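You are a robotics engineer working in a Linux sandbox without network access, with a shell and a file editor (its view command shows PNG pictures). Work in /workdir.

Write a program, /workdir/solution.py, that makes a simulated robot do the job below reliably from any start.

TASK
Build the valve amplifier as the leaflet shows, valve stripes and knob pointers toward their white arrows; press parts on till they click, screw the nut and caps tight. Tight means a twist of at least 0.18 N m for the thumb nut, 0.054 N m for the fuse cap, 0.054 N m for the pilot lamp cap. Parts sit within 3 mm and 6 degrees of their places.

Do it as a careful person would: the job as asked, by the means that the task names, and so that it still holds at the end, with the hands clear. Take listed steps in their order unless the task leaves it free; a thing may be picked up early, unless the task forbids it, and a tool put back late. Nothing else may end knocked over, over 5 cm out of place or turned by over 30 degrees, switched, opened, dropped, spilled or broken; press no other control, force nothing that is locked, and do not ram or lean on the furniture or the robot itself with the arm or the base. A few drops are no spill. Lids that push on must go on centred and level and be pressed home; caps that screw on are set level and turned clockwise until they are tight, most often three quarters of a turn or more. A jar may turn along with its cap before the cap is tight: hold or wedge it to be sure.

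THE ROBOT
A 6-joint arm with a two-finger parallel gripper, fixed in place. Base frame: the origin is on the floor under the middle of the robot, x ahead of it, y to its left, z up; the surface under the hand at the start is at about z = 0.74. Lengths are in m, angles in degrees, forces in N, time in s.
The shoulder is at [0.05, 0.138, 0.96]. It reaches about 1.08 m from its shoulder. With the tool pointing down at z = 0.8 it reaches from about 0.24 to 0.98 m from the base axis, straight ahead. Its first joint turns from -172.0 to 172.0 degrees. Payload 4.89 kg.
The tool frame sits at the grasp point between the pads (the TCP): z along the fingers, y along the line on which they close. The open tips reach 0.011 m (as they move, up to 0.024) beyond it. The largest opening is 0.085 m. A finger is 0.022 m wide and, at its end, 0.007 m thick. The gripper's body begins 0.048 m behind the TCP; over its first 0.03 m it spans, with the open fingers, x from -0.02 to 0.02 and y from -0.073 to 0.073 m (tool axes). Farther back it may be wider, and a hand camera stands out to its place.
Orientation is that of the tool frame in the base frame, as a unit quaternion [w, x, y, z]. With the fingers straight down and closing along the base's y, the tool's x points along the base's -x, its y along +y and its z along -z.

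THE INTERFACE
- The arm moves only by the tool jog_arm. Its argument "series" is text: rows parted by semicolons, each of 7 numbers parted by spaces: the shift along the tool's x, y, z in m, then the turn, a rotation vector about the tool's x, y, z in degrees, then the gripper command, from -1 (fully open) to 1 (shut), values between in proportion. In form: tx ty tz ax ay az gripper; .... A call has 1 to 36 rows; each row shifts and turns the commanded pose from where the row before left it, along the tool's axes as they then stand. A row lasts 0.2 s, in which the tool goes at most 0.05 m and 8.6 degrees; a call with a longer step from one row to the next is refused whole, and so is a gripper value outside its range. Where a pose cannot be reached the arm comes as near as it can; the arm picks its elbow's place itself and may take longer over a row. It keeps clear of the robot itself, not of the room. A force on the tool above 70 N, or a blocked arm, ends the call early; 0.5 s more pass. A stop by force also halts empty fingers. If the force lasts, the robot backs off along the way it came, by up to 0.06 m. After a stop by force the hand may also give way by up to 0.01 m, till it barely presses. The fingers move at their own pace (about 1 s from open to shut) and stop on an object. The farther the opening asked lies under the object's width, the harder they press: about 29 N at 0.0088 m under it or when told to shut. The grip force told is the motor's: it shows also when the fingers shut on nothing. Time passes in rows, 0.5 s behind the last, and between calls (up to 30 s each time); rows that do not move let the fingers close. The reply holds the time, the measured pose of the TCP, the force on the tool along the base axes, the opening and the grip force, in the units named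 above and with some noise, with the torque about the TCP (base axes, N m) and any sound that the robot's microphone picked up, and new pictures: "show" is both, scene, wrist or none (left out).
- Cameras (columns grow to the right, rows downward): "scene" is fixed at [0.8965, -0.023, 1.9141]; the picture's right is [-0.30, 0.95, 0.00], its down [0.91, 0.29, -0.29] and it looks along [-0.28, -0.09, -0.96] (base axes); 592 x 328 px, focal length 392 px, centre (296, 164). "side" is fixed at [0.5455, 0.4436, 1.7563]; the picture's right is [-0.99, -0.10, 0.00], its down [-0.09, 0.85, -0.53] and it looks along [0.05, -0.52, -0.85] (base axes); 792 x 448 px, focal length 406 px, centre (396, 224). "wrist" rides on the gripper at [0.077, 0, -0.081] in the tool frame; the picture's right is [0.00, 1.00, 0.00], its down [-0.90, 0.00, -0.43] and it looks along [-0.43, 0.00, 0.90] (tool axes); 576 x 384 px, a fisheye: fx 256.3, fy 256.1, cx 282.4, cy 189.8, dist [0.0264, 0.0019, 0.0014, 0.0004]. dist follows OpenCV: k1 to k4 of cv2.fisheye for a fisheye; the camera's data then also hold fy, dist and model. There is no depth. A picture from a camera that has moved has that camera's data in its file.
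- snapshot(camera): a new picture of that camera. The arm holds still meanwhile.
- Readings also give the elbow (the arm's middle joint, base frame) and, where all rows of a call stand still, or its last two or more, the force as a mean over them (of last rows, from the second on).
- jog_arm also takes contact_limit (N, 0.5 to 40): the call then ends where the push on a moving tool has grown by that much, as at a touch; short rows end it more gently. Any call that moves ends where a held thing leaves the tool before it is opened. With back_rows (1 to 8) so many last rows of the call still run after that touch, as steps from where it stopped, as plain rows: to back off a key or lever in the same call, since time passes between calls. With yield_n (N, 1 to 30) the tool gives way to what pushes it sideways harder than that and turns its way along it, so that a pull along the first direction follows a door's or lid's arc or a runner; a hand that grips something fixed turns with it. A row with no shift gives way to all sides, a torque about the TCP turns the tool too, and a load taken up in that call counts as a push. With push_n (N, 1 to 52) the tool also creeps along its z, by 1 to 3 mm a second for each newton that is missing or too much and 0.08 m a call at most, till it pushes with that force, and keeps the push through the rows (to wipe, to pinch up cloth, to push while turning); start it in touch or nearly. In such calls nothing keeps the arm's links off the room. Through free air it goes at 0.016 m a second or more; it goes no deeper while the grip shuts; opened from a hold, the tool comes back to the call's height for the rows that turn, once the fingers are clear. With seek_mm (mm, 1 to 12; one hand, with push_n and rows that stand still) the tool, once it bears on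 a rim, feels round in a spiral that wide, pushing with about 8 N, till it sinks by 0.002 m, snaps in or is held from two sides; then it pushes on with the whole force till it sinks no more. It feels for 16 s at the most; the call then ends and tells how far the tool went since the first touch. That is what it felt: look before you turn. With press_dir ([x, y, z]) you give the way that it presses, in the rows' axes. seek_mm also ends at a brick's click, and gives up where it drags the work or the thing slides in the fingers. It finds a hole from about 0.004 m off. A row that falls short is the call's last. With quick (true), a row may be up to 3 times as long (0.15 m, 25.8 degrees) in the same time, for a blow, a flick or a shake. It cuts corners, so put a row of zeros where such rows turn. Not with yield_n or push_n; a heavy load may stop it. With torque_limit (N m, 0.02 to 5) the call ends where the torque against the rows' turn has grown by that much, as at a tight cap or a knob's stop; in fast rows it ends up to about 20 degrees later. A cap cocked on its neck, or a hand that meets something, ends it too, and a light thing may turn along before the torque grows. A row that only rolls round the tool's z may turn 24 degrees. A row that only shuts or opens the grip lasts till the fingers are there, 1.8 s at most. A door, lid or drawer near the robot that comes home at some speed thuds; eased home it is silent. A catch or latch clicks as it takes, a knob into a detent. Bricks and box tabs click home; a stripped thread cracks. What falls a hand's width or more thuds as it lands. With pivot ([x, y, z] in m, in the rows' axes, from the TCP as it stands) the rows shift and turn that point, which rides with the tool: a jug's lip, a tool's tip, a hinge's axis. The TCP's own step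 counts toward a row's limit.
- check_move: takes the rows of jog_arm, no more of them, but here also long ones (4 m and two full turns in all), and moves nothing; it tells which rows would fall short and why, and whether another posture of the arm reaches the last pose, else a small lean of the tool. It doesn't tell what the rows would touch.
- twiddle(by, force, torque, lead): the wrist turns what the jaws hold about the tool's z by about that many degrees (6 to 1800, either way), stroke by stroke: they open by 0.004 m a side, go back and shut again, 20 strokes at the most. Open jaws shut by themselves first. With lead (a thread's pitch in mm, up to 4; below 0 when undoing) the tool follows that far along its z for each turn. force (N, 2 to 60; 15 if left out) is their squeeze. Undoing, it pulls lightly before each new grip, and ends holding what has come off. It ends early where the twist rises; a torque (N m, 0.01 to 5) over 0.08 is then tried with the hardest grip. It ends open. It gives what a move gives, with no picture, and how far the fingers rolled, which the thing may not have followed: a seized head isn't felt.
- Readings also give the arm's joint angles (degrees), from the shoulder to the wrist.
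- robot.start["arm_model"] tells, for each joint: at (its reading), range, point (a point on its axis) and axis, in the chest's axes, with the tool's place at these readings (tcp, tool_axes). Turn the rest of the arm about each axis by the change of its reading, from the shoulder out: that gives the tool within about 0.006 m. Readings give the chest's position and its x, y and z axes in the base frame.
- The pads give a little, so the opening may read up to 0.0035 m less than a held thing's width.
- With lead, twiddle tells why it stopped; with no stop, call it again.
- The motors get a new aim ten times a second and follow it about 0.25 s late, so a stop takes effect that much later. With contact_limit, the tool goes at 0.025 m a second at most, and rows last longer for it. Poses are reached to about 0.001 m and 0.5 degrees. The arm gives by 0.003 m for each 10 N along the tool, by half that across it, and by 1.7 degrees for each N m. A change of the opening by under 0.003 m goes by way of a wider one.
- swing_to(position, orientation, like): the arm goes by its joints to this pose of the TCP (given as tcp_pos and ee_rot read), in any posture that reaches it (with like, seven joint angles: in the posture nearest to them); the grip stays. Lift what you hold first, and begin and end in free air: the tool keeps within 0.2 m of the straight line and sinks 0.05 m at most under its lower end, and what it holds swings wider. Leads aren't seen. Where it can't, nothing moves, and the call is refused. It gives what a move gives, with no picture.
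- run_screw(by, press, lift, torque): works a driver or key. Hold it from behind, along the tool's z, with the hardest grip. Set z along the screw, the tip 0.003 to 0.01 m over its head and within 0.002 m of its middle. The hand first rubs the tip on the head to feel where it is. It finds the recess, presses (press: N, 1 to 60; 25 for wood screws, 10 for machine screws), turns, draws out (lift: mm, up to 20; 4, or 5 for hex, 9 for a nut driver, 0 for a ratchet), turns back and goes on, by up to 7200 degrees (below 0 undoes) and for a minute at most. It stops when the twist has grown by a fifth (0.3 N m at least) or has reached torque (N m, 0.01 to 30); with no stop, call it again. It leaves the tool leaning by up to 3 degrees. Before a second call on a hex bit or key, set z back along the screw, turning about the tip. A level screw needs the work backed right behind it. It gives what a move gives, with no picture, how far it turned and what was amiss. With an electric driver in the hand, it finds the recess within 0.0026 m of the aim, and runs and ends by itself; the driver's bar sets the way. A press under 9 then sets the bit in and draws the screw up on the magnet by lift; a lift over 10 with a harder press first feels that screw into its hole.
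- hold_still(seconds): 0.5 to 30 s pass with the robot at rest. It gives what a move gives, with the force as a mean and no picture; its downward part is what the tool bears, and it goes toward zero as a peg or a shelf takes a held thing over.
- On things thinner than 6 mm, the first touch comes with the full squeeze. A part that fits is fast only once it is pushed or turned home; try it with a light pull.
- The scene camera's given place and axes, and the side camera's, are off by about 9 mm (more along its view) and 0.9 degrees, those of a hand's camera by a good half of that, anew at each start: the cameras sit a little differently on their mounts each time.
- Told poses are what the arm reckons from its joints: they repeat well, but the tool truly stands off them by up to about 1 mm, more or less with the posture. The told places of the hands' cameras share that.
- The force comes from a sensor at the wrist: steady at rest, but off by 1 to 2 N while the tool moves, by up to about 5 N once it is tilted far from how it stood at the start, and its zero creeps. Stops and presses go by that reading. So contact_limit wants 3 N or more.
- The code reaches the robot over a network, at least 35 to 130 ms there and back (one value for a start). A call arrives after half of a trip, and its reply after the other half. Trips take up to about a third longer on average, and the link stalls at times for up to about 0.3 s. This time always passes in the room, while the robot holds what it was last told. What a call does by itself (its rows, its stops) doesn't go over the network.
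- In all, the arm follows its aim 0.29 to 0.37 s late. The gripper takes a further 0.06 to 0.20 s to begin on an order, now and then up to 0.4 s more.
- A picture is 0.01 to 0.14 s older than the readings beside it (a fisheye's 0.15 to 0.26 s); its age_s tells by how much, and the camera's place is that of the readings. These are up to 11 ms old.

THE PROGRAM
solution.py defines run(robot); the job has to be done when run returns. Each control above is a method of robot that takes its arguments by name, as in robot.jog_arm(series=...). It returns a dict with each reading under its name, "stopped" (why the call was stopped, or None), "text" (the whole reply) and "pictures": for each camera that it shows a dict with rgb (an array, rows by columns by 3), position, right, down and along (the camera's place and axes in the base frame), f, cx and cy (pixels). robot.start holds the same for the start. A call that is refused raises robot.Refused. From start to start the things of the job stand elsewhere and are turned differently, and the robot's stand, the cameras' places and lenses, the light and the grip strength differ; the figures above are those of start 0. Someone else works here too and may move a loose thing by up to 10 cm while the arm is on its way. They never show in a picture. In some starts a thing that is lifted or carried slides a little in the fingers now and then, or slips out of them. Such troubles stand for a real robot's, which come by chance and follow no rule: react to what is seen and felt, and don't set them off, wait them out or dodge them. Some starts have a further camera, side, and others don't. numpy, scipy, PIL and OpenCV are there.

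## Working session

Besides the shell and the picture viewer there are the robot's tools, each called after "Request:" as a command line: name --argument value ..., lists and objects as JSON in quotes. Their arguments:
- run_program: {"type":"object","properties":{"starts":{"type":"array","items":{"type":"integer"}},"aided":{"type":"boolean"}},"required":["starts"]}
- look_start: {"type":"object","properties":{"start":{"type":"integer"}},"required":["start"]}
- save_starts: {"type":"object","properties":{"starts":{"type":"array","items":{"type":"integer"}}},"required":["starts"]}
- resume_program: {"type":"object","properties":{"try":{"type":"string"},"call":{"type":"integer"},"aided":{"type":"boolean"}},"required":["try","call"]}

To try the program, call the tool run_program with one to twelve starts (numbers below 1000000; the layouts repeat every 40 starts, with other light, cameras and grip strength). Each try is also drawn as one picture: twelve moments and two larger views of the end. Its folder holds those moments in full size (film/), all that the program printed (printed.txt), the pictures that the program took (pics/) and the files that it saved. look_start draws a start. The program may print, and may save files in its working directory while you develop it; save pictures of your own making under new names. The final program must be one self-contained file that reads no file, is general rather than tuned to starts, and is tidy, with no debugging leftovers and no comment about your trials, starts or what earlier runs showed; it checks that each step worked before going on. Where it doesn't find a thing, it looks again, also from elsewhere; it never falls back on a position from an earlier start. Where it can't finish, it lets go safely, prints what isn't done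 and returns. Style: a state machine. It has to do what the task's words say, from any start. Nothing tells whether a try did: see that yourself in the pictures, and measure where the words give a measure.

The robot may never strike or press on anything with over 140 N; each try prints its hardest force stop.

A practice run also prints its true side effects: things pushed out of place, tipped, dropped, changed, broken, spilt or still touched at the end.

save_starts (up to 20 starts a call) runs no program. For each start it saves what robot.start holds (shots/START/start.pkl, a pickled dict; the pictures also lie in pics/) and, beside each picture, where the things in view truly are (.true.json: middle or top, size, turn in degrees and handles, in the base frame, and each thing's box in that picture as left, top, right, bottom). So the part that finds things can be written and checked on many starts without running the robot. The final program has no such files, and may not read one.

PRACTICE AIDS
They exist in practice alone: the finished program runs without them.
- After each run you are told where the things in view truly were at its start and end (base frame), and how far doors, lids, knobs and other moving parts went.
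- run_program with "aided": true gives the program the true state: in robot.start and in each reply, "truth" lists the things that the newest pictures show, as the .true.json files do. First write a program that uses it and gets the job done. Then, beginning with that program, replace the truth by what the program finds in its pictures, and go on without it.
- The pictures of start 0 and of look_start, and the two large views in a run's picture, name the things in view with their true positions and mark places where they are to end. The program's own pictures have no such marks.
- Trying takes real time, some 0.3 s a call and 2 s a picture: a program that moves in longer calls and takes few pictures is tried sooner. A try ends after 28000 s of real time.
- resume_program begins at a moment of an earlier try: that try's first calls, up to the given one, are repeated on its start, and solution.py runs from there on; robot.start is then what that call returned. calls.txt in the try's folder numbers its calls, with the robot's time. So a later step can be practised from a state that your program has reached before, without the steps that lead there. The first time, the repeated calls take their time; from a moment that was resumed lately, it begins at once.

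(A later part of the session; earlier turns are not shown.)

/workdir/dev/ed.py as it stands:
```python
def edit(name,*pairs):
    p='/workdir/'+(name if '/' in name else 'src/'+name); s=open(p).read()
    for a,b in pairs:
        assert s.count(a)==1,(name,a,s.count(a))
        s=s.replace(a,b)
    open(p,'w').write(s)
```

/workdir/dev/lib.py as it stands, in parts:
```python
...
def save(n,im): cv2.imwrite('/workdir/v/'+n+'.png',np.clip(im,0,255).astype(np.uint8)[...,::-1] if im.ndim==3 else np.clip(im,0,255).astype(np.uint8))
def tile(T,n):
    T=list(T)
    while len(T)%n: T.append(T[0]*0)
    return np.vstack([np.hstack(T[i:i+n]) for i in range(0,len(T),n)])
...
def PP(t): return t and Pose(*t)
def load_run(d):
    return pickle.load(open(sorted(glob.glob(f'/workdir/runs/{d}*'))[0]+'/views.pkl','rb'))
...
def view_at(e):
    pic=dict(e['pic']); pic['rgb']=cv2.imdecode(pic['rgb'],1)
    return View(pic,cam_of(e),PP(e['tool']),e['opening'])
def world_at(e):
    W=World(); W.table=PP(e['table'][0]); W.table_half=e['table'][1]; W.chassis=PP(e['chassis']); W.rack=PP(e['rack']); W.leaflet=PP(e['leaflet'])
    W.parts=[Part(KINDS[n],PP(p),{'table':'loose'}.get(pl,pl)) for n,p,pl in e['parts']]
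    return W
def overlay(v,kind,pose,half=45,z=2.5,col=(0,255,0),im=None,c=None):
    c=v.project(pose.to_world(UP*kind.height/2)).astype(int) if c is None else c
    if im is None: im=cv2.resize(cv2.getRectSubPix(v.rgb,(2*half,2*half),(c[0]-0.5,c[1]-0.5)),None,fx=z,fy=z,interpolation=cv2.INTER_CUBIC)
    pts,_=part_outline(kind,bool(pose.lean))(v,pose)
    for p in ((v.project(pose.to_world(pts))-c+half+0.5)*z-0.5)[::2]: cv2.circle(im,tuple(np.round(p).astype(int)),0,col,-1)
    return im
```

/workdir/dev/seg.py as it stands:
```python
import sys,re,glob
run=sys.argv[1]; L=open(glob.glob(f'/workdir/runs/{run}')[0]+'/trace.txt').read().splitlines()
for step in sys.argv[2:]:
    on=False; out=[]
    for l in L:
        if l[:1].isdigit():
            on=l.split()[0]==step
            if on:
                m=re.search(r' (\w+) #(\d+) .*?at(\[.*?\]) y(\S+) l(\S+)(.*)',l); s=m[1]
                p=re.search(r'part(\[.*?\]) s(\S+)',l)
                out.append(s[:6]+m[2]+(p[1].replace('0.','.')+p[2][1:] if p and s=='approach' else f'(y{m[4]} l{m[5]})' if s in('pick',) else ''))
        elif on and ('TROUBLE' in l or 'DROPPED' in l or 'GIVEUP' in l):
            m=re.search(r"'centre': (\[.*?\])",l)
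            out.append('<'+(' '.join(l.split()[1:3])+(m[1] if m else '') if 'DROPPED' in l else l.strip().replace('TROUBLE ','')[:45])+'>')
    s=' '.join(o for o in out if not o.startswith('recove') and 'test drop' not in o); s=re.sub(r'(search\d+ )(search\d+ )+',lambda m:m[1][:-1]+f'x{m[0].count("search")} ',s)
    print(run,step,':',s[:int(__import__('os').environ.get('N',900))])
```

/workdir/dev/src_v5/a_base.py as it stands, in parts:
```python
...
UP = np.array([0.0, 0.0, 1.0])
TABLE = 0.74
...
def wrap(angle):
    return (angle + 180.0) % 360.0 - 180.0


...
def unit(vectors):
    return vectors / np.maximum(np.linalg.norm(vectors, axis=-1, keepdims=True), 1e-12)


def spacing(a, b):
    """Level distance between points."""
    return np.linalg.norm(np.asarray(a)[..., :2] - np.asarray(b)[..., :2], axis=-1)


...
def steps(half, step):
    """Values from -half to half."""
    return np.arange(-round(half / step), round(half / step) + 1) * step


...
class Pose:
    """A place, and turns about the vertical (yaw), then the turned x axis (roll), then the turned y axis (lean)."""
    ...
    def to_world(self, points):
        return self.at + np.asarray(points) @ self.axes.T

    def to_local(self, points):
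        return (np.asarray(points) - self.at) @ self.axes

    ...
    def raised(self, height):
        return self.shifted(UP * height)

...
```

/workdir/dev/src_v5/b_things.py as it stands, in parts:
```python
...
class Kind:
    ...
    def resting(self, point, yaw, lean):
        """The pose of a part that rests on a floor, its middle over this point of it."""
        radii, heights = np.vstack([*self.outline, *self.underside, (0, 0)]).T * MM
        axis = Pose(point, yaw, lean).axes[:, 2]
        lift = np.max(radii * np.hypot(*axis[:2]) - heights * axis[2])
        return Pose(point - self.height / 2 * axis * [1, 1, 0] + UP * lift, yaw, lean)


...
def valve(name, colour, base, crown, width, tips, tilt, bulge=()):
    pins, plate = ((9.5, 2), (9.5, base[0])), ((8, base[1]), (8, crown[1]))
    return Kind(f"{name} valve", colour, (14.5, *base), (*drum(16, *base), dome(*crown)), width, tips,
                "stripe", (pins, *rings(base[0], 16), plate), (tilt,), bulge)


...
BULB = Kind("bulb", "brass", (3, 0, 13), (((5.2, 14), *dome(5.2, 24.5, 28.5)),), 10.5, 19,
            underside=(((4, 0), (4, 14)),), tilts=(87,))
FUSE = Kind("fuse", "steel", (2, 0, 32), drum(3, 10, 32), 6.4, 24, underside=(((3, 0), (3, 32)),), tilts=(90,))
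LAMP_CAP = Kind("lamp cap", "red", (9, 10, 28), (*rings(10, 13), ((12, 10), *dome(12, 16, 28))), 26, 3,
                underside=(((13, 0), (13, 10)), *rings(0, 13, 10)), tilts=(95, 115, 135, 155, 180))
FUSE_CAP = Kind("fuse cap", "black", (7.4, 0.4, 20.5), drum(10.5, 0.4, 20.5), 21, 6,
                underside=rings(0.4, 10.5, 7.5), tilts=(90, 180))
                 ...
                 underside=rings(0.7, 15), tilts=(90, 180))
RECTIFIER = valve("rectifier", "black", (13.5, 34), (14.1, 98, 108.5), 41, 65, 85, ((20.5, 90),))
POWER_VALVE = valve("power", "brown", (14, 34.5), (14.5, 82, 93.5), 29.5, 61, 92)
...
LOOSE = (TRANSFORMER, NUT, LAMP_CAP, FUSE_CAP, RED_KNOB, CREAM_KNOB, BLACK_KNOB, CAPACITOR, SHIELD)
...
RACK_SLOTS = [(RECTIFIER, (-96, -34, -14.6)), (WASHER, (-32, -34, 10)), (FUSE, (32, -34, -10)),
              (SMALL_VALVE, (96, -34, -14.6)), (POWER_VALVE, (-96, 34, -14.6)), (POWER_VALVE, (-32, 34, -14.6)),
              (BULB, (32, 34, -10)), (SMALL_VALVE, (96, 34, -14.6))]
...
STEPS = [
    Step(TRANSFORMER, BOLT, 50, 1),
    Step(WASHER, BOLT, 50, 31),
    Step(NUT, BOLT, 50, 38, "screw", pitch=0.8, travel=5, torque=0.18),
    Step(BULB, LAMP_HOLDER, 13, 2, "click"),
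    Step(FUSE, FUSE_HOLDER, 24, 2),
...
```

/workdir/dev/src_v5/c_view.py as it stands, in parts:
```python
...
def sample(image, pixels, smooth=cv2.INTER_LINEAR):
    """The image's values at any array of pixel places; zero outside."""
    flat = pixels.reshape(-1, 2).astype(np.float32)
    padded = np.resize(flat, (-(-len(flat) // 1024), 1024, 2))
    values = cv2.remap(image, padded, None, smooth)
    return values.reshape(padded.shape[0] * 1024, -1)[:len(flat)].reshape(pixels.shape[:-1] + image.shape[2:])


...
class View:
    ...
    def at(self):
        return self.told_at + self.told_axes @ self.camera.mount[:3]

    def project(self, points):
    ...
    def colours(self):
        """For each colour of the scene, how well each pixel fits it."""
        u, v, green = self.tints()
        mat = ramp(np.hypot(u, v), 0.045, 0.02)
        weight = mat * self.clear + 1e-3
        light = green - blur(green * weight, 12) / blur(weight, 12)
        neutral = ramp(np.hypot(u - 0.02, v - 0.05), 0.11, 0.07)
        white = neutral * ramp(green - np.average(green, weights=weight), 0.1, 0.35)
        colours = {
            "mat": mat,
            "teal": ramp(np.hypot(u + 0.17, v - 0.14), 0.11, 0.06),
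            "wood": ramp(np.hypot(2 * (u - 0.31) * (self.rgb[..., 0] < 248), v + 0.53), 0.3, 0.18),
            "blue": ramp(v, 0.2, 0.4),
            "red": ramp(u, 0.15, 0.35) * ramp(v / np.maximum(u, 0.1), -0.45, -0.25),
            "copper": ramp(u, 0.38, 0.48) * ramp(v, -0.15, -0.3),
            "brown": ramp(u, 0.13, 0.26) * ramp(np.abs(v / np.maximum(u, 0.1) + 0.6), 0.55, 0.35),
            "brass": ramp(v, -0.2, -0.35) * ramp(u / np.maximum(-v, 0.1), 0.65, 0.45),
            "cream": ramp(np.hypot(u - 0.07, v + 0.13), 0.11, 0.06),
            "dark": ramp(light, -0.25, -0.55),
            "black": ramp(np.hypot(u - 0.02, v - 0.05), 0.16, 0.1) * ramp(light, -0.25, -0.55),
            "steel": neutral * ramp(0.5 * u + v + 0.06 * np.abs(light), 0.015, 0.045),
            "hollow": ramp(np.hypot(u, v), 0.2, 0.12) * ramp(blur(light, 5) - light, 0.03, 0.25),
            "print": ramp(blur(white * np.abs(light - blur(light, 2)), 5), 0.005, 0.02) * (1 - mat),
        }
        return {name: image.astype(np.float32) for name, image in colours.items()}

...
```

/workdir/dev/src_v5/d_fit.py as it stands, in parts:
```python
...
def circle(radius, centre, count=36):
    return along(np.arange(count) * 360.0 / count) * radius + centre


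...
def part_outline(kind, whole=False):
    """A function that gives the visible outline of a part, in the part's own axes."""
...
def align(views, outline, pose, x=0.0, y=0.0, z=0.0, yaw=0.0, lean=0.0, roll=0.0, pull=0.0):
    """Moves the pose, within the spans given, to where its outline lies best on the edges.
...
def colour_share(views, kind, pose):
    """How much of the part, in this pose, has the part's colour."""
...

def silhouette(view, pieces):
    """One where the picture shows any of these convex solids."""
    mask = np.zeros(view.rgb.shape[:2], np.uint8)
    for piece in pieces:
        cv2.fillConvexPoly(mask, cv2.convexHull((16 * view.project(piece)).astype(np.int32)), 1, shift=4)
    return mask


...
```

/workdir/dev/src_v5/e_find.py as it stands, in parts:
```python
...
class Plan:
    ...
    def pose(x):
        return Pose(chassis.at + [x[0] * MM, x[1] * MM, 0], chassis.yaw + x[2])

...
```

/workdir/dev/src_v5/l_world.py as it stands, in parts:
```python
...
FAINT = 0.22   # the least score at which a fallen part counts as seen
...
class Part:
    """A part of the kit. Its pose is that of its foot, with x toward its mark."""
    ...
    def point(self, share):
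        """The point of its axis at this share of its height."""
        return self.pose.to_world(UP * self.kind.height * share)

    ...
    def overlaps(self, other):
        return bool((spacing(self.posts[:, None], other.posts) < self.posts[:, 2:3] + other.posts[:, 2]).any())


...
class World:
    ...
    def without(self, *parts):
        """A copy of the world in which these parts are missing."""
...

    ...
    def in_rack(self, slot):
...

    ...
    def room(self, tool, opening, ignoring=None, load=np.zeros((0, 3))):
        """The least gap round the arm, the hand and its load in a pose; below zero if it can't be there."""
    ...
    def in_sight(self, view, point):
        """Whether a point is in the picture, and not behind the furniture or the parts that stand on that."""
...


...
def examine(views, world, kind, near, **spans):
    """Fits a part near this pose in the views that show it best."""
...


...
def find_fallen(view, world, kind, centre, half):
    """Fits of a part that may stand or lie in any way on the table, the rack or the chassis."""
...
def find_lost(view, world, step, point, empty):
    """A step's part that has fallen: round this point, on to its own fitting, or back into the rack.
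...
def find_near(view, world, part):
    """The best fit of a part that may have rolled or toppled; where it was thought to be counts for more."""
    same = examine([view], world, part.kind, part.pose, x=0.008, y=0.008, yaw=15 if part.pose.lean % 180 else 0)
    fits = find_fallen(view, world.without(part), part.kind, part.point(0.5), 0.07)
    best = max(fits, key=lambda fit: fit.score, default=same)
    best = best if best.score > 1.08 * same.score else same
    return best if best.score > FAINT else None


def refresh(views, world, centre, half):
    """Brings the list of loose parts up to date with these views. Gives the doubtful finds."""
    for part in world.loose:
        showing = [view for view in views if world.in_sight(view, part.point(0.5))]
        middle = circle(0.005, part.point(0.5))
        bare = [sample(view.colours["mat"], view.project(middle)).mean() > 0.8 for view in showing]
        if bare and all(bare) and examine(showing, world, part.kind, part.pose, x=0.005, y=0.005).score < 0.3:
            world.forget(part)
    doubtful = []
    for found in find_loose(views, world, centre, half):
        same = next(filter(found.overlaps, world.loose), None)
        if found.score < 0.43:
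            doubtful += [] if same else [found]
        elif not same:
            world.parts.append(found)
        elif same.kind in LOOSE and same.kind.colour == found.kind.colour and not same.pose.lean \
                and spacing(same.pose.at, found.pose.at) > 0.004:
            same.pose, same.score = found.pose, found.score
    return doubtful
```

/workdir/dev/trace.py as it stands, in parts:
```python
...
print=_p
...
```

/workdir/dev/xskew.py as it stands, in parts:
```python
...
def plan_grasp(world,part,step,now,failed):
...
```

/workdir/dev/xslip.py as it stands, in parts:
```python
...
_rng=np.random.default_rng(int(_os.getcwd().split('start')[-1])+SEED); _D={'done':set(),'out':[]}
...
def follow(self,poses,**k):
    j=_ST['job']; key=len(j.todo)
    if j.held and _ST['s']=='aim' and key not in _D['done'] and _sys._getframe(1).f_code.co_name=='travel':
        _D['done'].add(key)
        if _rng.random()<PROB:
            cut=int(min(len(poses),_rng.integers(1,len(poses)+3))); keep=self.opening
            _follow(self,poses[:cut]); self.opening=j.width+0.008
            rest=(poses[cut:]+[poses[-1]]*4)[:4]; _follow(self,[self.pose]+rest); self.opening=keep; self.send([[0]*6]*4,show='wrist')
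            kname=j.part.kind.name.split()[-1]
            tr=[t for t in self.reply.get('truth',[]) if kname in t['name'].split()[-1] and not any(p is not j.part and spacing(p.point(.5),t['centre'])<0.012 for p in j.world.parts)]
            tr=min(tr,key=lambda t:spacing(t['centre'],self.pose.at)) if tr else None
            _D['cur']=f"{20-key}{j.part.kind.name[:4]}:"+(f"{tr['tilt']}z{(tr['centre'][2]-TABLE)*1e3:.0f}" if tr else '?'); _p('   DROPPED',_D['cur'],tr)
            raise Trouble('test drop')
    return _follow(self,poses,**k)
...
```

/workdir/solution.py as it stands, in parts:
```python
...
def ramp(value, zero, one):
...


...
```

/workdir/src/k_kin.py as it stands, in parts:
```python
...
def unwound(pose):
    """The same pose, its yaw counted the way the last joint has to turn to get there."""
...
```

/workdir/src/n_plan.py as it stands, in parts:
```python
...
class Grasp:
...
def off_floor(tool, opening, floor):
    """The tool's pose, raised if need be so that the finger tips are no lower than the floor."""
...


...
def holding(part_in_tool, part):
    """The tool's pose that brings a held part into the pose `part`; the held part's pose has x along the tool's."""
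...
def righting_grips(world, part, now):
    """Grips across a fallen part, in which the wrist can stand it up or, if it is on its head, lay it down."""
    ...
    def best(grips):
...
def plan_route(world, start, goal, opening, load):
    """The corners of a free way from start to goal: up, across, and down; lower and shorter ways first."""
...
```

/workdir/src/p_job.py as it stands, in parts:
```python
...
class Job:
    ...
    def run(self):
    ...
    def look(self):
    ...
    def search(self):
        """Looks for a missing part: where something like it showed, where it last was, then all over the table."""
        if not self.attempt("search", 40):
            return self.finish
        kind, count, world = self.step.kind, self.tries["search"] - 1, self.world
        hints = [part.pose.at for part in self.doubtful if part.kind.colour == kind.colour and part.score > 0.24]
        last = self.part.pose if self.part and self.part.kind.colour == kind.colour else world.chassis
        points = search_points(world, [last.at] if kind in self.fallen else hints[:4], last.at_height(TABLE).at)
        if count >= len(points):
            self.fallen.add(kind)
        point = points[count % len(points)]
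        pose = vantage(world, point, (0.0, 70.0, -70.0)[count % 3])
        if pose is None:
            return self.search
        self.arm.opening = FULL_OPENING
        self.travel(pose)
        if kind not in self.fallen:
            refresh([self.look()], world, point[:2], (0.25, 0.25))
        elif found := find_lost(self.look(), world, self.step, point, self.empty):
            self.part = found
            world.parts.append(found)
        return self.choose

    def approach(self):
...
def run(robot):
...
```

View /workdir/v/a.png

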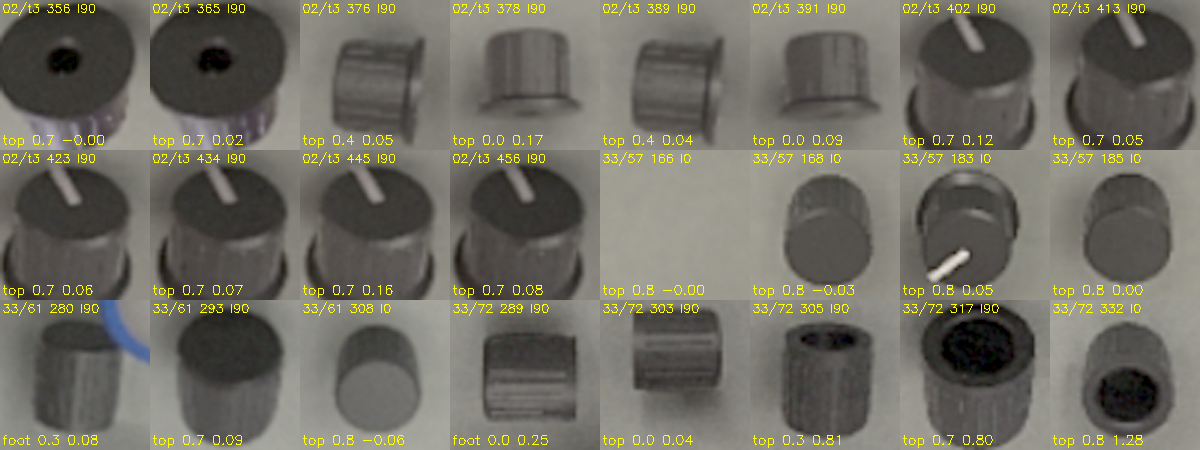

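```bash
cd /workdir && python3 - <<'E'
exec(open('/workdir/dev/lib.py').read())
R=load_run('033_start61')
e=[e for e in R if e['n']==255][0]; W=world_at(e); v=view_at(e); W.clutter=lambda p:np.zeros(p.shape[:-1])
p=[q for q in W.parts if q.kind is LAMP_CAP][0]; s=find_near(v,W,p); p.pose=s.pose; print(s.pose,s.score)
g=plan_grasp(W,p,STEPS[5],v.tool,()); print(g)
p.place='hand'; held=Pose(g.pose.to_local(p.pose.at)*[1,0,1],0.0,g.tilt-g.pose.lean)
for spot in ([0.6,-0.45,TABLE],):
  for turn in steps(180.,45.):
    place=p.kind.resting(np.array(spot),g.pose.yaw+turn,g.righted); tool=off_floor(unwound(holding(held,place)),0.026,TABLE+.002)
    after=Part(p.kind,Pose(place.at,place.yaw+180.0*(place.lean<0),abs(place.lean)))
    shell=np.vstack([circle(p.kind.radius,UP*z,10) for z in np.linspace(0,p.kind.height,3)])
    print(turn,round(W.room(tool,0.035),3),plan_route(W,g.pose.raised(.03),tool.raised(.08),0.026,held.to_world(shell)) is not None,any(righting_grips(W,after,tool)),end='; ')
T=[]
for e in R:
    if e['n'] in(232,234,249,251,253,255):
        v=view_at(e); W=world_at(e); W.clutter=lambda p:np.zeros(p.shape[:-1]); p=[q for q in W.parts if q.kind is LAMP_CAP]
        if not p: continue
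        fits=find_fallen(v,W.without(p[0]),LAMP_CAP,p[0].point(.5),0.07); 
        print('\n',e['n'],{l:round(max(f.score for f in fits if f.pose.lean==l),2) for l in (0,*LAMP_CAP.tilts)},end='')
        b=max(fits,key=lambda f:f.score); T.append(overlay(v,LAMP_CAP,b.pose,half=40,z=3))
save('a',tile(T,len(T)))
E
```

```text
Pose(at=array([ 0.40281717, -0.22014791,  0.76645526]), yaw=np.float64(236.20558817589045), lean=np.float64(155.0), roll=np.float64(0.0)) 0.35335190267067673
Grasp(pose=Pose(at=array([ 0.39954767, -0.22503287,  0.76963096]), yaw=np.float64(56.20558817589044), lean=np.int64(0), roll=0.0), opening=np.float64(0.042), direct=False, tilt=np.float64(-155.0), righted=np.float64(-155.0))
-180.0 0.039 True False; -135.0 0.026 True False; -90.0 0.023 True False; -45.0 0.026 True False; 0.0 0.039 True False; 45.0 0.026 True False; 90.0 0.023 True False; 135.0 0.026 True False; 180.0 0.039 True False; 
 232 {0: 0.14, 95: 0.19, 115: 0.24, 135: 0.23, 155: 0.12, 180: 0.13}
 234 {0: 0.2, 95: 0.23, 115: 0.21, 135: 0.3, 155: 0.25, 180: 0.07}
 249 {0: 0.21, 95: 0.29, 115: 0.33, 135: 0.38, 155: 0.42, 180: 0.31}
 251 {0: 0.21, 95: 0.3, 115: 0.19, 135: 0.39, 155: 0.35, 180: 0.2}
 253 {0: 0.22, 95: 0.28, 115: 0.3, 135: 0.36, 155: 0.43, 180: 0.3}
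 255 {0: 0.2, 95: 0.36, 115: 0.23, 135: 0.33, 155: 0.35, 180: 0.2}
```

View /workdir/v/a.png

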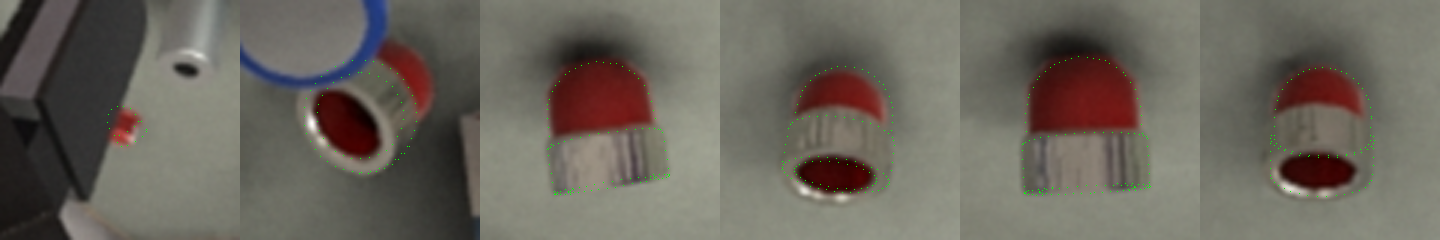

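```bash
cd /workdir && export N=620; python3 dev/seg.py 033_start61 1 3 4 13; python3 dev/seg.py 033_start72 1 4 13 14; python3 dev/seg.py 033_start57 4 13
```

```text
033_start61 1 : approa56[.628 .246 .772].00 pick58(y-50 l-0) aim64 <1wash:0z1 {'name':[0.671, 0.065, 0.741]> search69 approa71[.671 .065 .740].92 pick73(y-91 l-0) <the fingers did not close on the washer> approa80[.671 .064 .740].71 pick82(y-91 l-0) <the fingers did not close on the washer> search89x9 finish105 <GIVEUP>
033_start61 3 : approa106[.694 .180 .752].00 pick108(y93 l0) aim112 <3bulb:? None> search117 approa119[.689 .177 .752].33 search121x8 finish135 <GIVEUP>
033_start61 4 : approa136[.626 .183 .752].00 pick138(y69 l0) aim144 <4fuse:0z16 {'name':[0.623, 0.082, 0.756]> search149x2 approa153[.620 .005 .798].35 pick155(y70 l-0) <the fingers did not close on the fuse> approa162[.612 .001 .798].38 pick164(y70 l-0) <the fingers did not close on the fuse> search171 approa173[.534 -.126 .743].68 search175 approa177[.633 -.296 .743].26 pick179(y89 l0) <the fingers did not close on the fuse> search186 approa188[.599 -.182 .796].31 search190 approa192[.596 -.248 .796].34 search194 approa196[.671 -.089 .796].53 search198 approa200[.654 -.308 .743].22 search202x2 approa206[.999 -.554 .743].32 mak
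033_start61 13 : approa610[.630 .311 .747].00 pick612(y-15 l-0) aim616 <13rect:0z62 {'name':[0.631, 0.311, 0.802]> search621x9 finish637 <GIVEUP>
033_start72 1 : approa59[.471 .266 .772].00 pick61(y-30 l-0) aim65 <1wash:0z1 {'name':[0.604, 0.126, 0.741]> search70 approa72[.604 .123 .740].88 pick74(y-76 l-0) <the fingers did not close on the washer> approa79[.605 .124 .740].67 pick81(y-76 l0) <the fingers did not close on the washer> search86x9 finish102 <GIVEUP>
033_start72 4 : approa159[.493 .206 .752].00 pick161(y60 l-0) aim165 <4fuse:0z38 {'name':[0.544, 0.143, 0.778]> search170 approa172[.527 .056 .743].45 search174 approa176[.526 .070 .743].36 search178x2 approa182[.611 .057 .800].35 pick184(y1 l0) <the fingers did not close on the fuse> approa191[.602 .062 .800].37 pick193(y1 l0) <the fingers did not close on the fuse> search200 approa202[.532 -.064 .743].47 search204 approa206[.577 .133 .743].34 make_r206 <there is no room to grip the fuse> search208 approa210[.591 .107 .743].27 approa212[.613 .145 .743].23 search214 approa216[.608 .055 .805].34 pick218(y1 l0) <the fingers did no
033_start72 13 : approa873[.450 .326 .747].00 pick875(y5 l0) aim879 <13rect:85z75 {'name':[0.664, -0.066, 0.815]> search884x9 finish900 <GIVEUP>
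033_start72 14 : approa901[.535 .289 .747].00 pick903(y33 l0) aim909 <14powe:0z54 {'name':[0.535, 0.291, 0.794]> search914 approa916[.537 .290 .747].55 pick918(y23 l0) aim922 insert924 <the power valve does not show well in the fin> withdr929 aim930 insert932 <the power valve does not show well in the fin> withdr935 aim936 insert938 <the power valve does not show well in the fin> withdr943 aim944 insert946 <the power valve does not show well in the fin> withdr950 aim951 insert953 <the power valve does not show well in the fin> withdr958 aim959 insert961 <the power valve does not show well in the fin> withdr964 finish964 <GIVEUP>
033_start57 4 : approa87[.454 .129 .752].00 pick89(y-66 l-0) aim93 <4fuse:0z28 {'name':[0.453, 0.127, 0.768]> search98x4 approa106[.351 -.088 .743].30 search108 approa110[.384 -.034 .796].32 search112 approa114[.862 .150 .743].26 search116x3 finish120 <GIVEUP>
033_start57 13 : approa418[.472 .255 .747].00 pick420(y-4 l-0) aim424 <13rect:85z41 {'name':[0.46, 0.099, 0.781]> search429 approa431[.514 .101 .777].35 make_r431 <there is no room to grip the rectifier valve> search433x2 approa437[.513 .100 .777].23 make_r437 <there is no room to grip the rectifier valve> search439x3 approa445[.513 .101 .777].31 make_r445 <there is no room to grip the rectifier valve> search447x3 finish451 <GIVEUP>
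```

```bash
cd /workdir && cat > /tmp/e.py <<'E'
exec(open('/workdir/dev/ed.py').read())
edit('b_things.py',('tilts=(95, 115, 135, 155, 180))','tilts=(95, 115, 132, 148, 180))'))
edit('d_fit.py',('''def silhouette(view, pieces):''','''def looks_reversed(view, kind, pose):
    """Whether a cap shows a dark opening where its top should be, or none where its foot should be."""
    eye = unit(pose.to_local(view.at))[2]
    circles = (pose.to_world(circle(share * kind.radius, UP * kind.height * (eye > 0))) for share in (0.86, 0.4))
    rim, middle = (np.median(sample(view.rgb[..., 1], view.project(points))) + 8.0 for points in circles)
    return abs(eye) > 0.3 and (rim > 1.45 * middle) == (eye > 0)


def silhouette(view, pieces):'''))
edit('l_world.py',('''    best = best if best.score > 1.08 * same.score else same
''','''    best = best if best.score > 1.08 * same.score else same
    if part.kind is FUSE_CAP and looks_reversed(view, part.kind, best.pose):   # its outline is alike either way round
        best.pose = Pose(best.point(1), best.pose.yaw + 180.0, 180.0 - best.pose.lean)
'''),
('''def refresh(views, world, centre, half):''','''def displaced(view, world):
    """The loose parts that do not show where they were."""
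    return [part for part in world.loose if world.in_sight(view, part.point(0.5))
            and examine([view], world, part.kind, part.pose, x=0.004, y=0.004).score < FAINT]


def refresh(views, world, centre, half):'''))
edit('p_job.py',('''        if kind not in self.fallen:
            refresh([self.look()], world, point[:2], (0.25, 0.25))
        elif found := find_lost(self.look(), world, self.step, point, self.empty):
            self.part = found
            world.parts.append(found)
        return self.choose
''','''        if kind in self.fallen:
            self.spot_fallen(self.look(), point)
        else:
            refresh([self.look()], world, point[:2], (0.25, 0.25))
        return self.choose

    def spot_fallen(self, view, point):
        """Takes note of the step's part if it shows in this view; it may have pushed another from its place."""
        world, moved = self.world, displaced(view, self.world)
        if found := find_lost(view, world.without(*moved), self.step, point, self.empty):
            pushed = list(filter(found.overlaps, moved))
            self.part, world.parts = found, world.without(*pushed).parts + [found]
            if pushed:
                refresh([view], world, found.pose.at[:2], (0.16, 0.16))
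'''))
E
python3 /tmp/e.py; python3 - <<'E'
exec(open('/workdir/dev/lib.py').read())
def W_(e):
    W=world_at(e); W.clutter=lambda p:np.zeros(p.shape[:-1]); return W
R=load_run('033_start57')
for e in R:
    if e['step']==0 and e['state']=='search' and e['n']<50:
        v=view_at(e); W=W_(e); mv=displaced(v,W); f=find_lost(v,W.without(*mv),STEPS[0],v.tool.at*[1,1,0]+UP*TABLE,[])
        print(e['n'],[(p.kind.name,np.round(p.pose.at[:2],2)) for p in mv],f and (np.round(f.pose.at,3),round(f.score,2),[p.kind.name for p in mv if f.overlaps(p)]))
for run,ns in(('033_start72',(289,303,305,317,332)),('033_start61',(280,293,308)),('033_start57',(168,185))):
  for e in load_run(run):
    if e['n'] in ns:
        v=view_at(e); W=W_(e); p=[q for q in W.parts if q.kind is FUSE_CAP][0]; s=find_near(v,W,p); print(run[-2:],e['n'],round(wrap(p.pose.yaw)),p.pose.lean,'->',s and (round(wrap(s.pose.yaw)),s.pose.lean,np.round(s.pose.at[2],3)),end='; ')
# false "displaced" rate in search views of natural runs
n=0;bad=[]
for d in sorted(glob.glob('/workdir/runs/03[012]_*')):
    for e in pickle.load(open(d+'/views.pkl','rb')):
        if e['state']=='search' and not(d.endswith('73') and e['n']>205):
            v=view_at(e); W=W_(e); n+=sum(W.in_sight(v,p.point(.5)) for p in W.loose); bad+=[(d[-2:],p.kind.name,round(spacing(p.pose.at,v.at),2)) for p in displaced(v,W)]
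print('\n',n,bad)
E
```

```text
42 [('shield', array([ 0.49, -0.31])), ('red knob', array([ 0.52, -0.37]))] (array([ 0.487, -0.305,  0.74 ]), 0.83, ['shield'])
44 [('shield', array([ 0.49, -0.31])), ('black knob', array([ 0.76, -0.55])), ('red knob', array([ 0.52, -0.37]))] (array([ 0.488, -0.306,  0.74 ]), 0.74, ['shield'])
46 [('shield', array([ 0.49, -0.31])), ('red knob', array([ 0.52, -0.37]))] (array([ 0.488, -0.306,  0.74 ]), 0.83, ['shield'])
48 [('red knob', array([ 0.52, -0.37]))] None
72 289 157 90.0 -> (156, np.float64(90.0), np.float64(0.75)); 72 303 -114 90.0 -> (159, np.float64(90.0), np.float64(0.75)); 72 305 159 90.0 -> (-23, np.float64(90.0), np.float64(0.75)); 72 317 -158 90.0 -> (23, np.float64(90.0), np.float64(0.75)); 72 332 113 0.0 -> (-67, np.float64(180.0), np.float64(0.76)); 61 280 26 90.0 -> (-161, np.float64(90.0), np.float64(0.75)); 61 293 -161 90.0 -> (-161, np.float64(90.0), np.float64(0.75)); 61 308 -161 0.0 -> (-161, np.float64(0.0), np.float64(0.74)); 57 168 0 0.0 -> (0, np.float64(0.0), np.float64(0.74)); 57 185 0 0.0 -> (0, np.float64(0.0), np.float64(0.74)); 
 65 [('59', 'black knob', np.float64(0.29)), ('62', 'black knob', np.float64(0.57)), ('63', 'black knob', np.float64(0.24)), ('63', 'black knob', np.float64(0.29)), ('63', 'black knob', np.float64(0.32))]
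```

```bash
cd /workdir && grep -A4 '^1 washer pick #73' runs/033_start61/trace.txt | cut -c1-140; grep  '^1 washer recover' runs/033_start61/trace.txt | cut -c1-140;  python3 - <<'E'
exec(open('/workdir/dev/lib.py').read())
res={}
for d in sorted(glob.glob('/workdir/runs/03[23]_*')):
    for e in pickle.load(open(d+'/views.pkl','rb')):
        if e['state']=='search':
            v=view_at(e); W=world_at(e)
            for kind,slot in RACK_SLOTS:
                s=W.in_rack(slot)
                if spacing(s.at,v.at)>0.2 or not W.in_sight(v,s.to_world(UP*kind.height*.7)): continue
                full=any(p.place=='rack' and spacing(p.pose.at,s.at)<.01 for p in W.parts)
                if not full and d[-12:-8].startswith('033') and kind.name.split()[0] in ('fuse','rectifier'): continue
                f=examine([v],W,kind,s,x=.002,y=.002); res.setdefault((kind.name,full),[]).append((f.score,align([v],part_outline(kind),s,x=.002,y=.002)[1]))
for k in sorted(res): a=np.array(res[k]); print(k,len(a),np.round(np.percentile(a[:,0],[10,50,90]),2),np.round(np.percentile(a[:,1],[10,50,90]),2))
E
```

```text
1 washer pick #73 t179 r200 at[0.670 0.065 0.842] y-91 l-0 w57.1 part[0.671 0.064 0.740] s0.71
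      settle n3 e[0.2 -0.4 -0.3] 0.0 0.6
      down 80.2 went[-0.6 0.4 -80.3]
   TROUBLE the fingers did not close on the washer
1 washer recover #78 t188 r207 at[0.671 0.064 0.765] y-91 l0 w27.9
1 washer recover #67 t166 r189 at[0.692 -0.010 0.878] y-20 l0 w27.3 h64.0 held[0.1 0.0 -17.7]
1 washer recover #78 t188 r207 at[0.671 0.064 0.765] y-91 l0 w27.9
1 washer recover #87 t205 r224 at[0.669 0.065 0.766] y-91 l-0 w27.5
('bulb', False) 33 [0.15 0.23 0.31] [0.36 0.45 0.77]
('bulb', True) 11 [0.13 0.14 0.19] [0.43 0.45 0.64]
('fuse', False) 42 [0.08 0.11 0.17] [0.27 0.39 0.54]
('fuse', True) 17 [0.14 0.18 0.22] [0.42 0.5  0.63]
('power valve', False) 8 [0.04 0.05 0.57] [0.15 0.17 0.62]
('power valve', True) 34 [0.58 0.64 0.68] [0.58 0.65 0.69]
('rectifier valve', False) 9 [0.05 0.06 0.25] [0.16 0.2  0.64]
('rectifier valve', True) 7 [0.23 0.27 0.29] [0.61 0.65 0.68]
('small valve', False) 22 [0.05 0.05 0.06] [0.16 0.18 0.21]
('small valve', True) 107 [0.55 0.65 0.7 ] [0.58 0.66 0.7 ]
('washer', False) 15 [0.05 0.07 0.09] [0.17 0.25 0.3 ]
('washer', True) 12 [0.87 0.91 0.92] [0.87 0.91 0.92]
```

```bash
cd /workdir && cat > dev/rect.py <<'E'
exec(open('/workdir/dev/lib.py').read())
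S=[];T=[]
for d in sorted(glob.glob('/workdir/runs/03[012]_*')):
    es=[e for e in pickle.load(open(d+'/views.pkl','rb')) if e['step']==13 and e['state']=='approach']
    if not es: continue
    e=es[0]; v=view_at(e); W=world_at(e); f=examine([v],W,RECTIFIER,PP(e['part'][1]),x=.003,y=.003)
    S.append((f.score,colour_share([v],RECTIFIER,f.pose)))
    if len(T)<3:
        im=overlay(v,RECTIFIER,f.pose,half=60,z=2); T.append(im); c=v.project(f.point(.5)).astype(int)
        T.append(cv2.resize(cv2.getRectSubPix(np.dstack([v.colours[k] for k in('black','dark','dark')]).astype(np.float32)*255,(120,120),(c[0]-.5,c[1]-.5)),None,fx=2,fy=2).astype(np.uint8))
print(np.round(np.sort(np.array(S),0).T,2)); save('a',tile(T,len(T)))
E
python3 dev/rect.py
```

```text
[[0.19 0.2  0.22 0.22 0.23 0.23 0.24 0.25 0.25 0.25 0.26 0.27 0.27 0.27
  0.28 0.28 0.29 0.3  0.3  0.32 0.32 0.32 0.32]
 [0.01 0.03 0.04 0.05 0.06 0.06 0.06 0.07 0.08 0.08 0.08 0.09 0.09 0.09
  0.1  0.1  0.11 0.11 0.11 0.14 0.14 0.14 0.15]]
```

View /workdir/v/a.png

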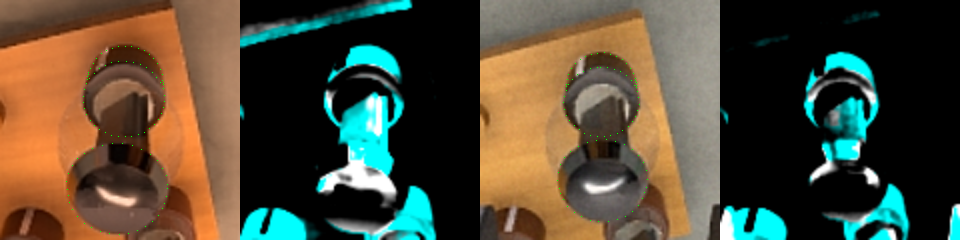

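```bash
cd /workdir && cat > /tmp/e.py <<'E'
exec(open('/workdir/dev/ed.py').read())
edit('b_things.py',('valve("rectifier", "black",','valve("rectifier", "bakelite",'))
edit('c_view.py',('''            "black": ramp(''','''            "bakelite": ramp(u, -0.1, -0.04) * ramp(light, -0.25, -0.55),
            "black": ramp('''))
E
python3 /tmp/e.py; python3 dev/rect.py; python3 - <<'E'
exec(open('/workdir/dev/lib.py').read())
for run in('033_start61','033_start72','033_start57'):
  for e in [e for e in load_run(run) if e['step']==13 and e['state']=='search'][:3]:
    v=view_at(e); W=world_at(e); W.clutter=lambda p:np.zeros(p.shape[:-1])
    f=find_lost(v,W,STEPS[13],v.tool.at*[1,1,0]+UP*TABLE,[]); print(run[-2:],f and (np.round(f.point(.5),3),f.pose.lean,round(f.score,2)),end='; ')
E
./build.sh && python3 - <<'E'
s=open('/workdir/solution.py').read()
x=open('/workdir/dev/xslip.py').read().replace("if _rng.random()<PROB:","if j.part.kind in LOOSE:")
s+='SEED=11; PROB=1.0\nSTEPS[:]=[s for s in STEPS if s.kind not in (BULB,FUSE,RECTIFIER,POWER_VALVE)]\n'+x
open('/workdir/solution.py','w').write(s)
E
python3 -m py_compile solution.py
```

```text
[[0.5  0.51 0.57 0.59 0.6  0.61 0.61 0.62 0.62 0.62 0.64 0.65 0.65 0.65
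  0.66 0.66 0.66 0.66 0.66 0.66 0.66 0.67 0.68]
 [0.36 0.38 0.41 0.47 0.48 0.49 0.5  0.51 0.53 0.54 0.55 0.58 0.58 0.59
  0.59 0.6  0.62 0.63 0.65 0.67 0.68 0.68 0.69]]
61 (array([0.632, 0.312, 0.802]), np.float64(0.0), 0.62); 61 (array([0.63 , 0.311, 0.802]), np.float64(0.0), 0.62); 61 (array([0.63 , 0.311, 0.802]), np.float64(0.0), 0.51); 72 None; 72 None; 72 (array([ 0.664, -0.069,  0.816]), np.float64(85.0), 0.3); 57 (array([0.46 , 0.099, 0.781]), np.float64(85.0), 0.35); 57 None; 57 (array([0.46 , 0.103, 0.781]), np.float64(85.0), 0.29); 
```

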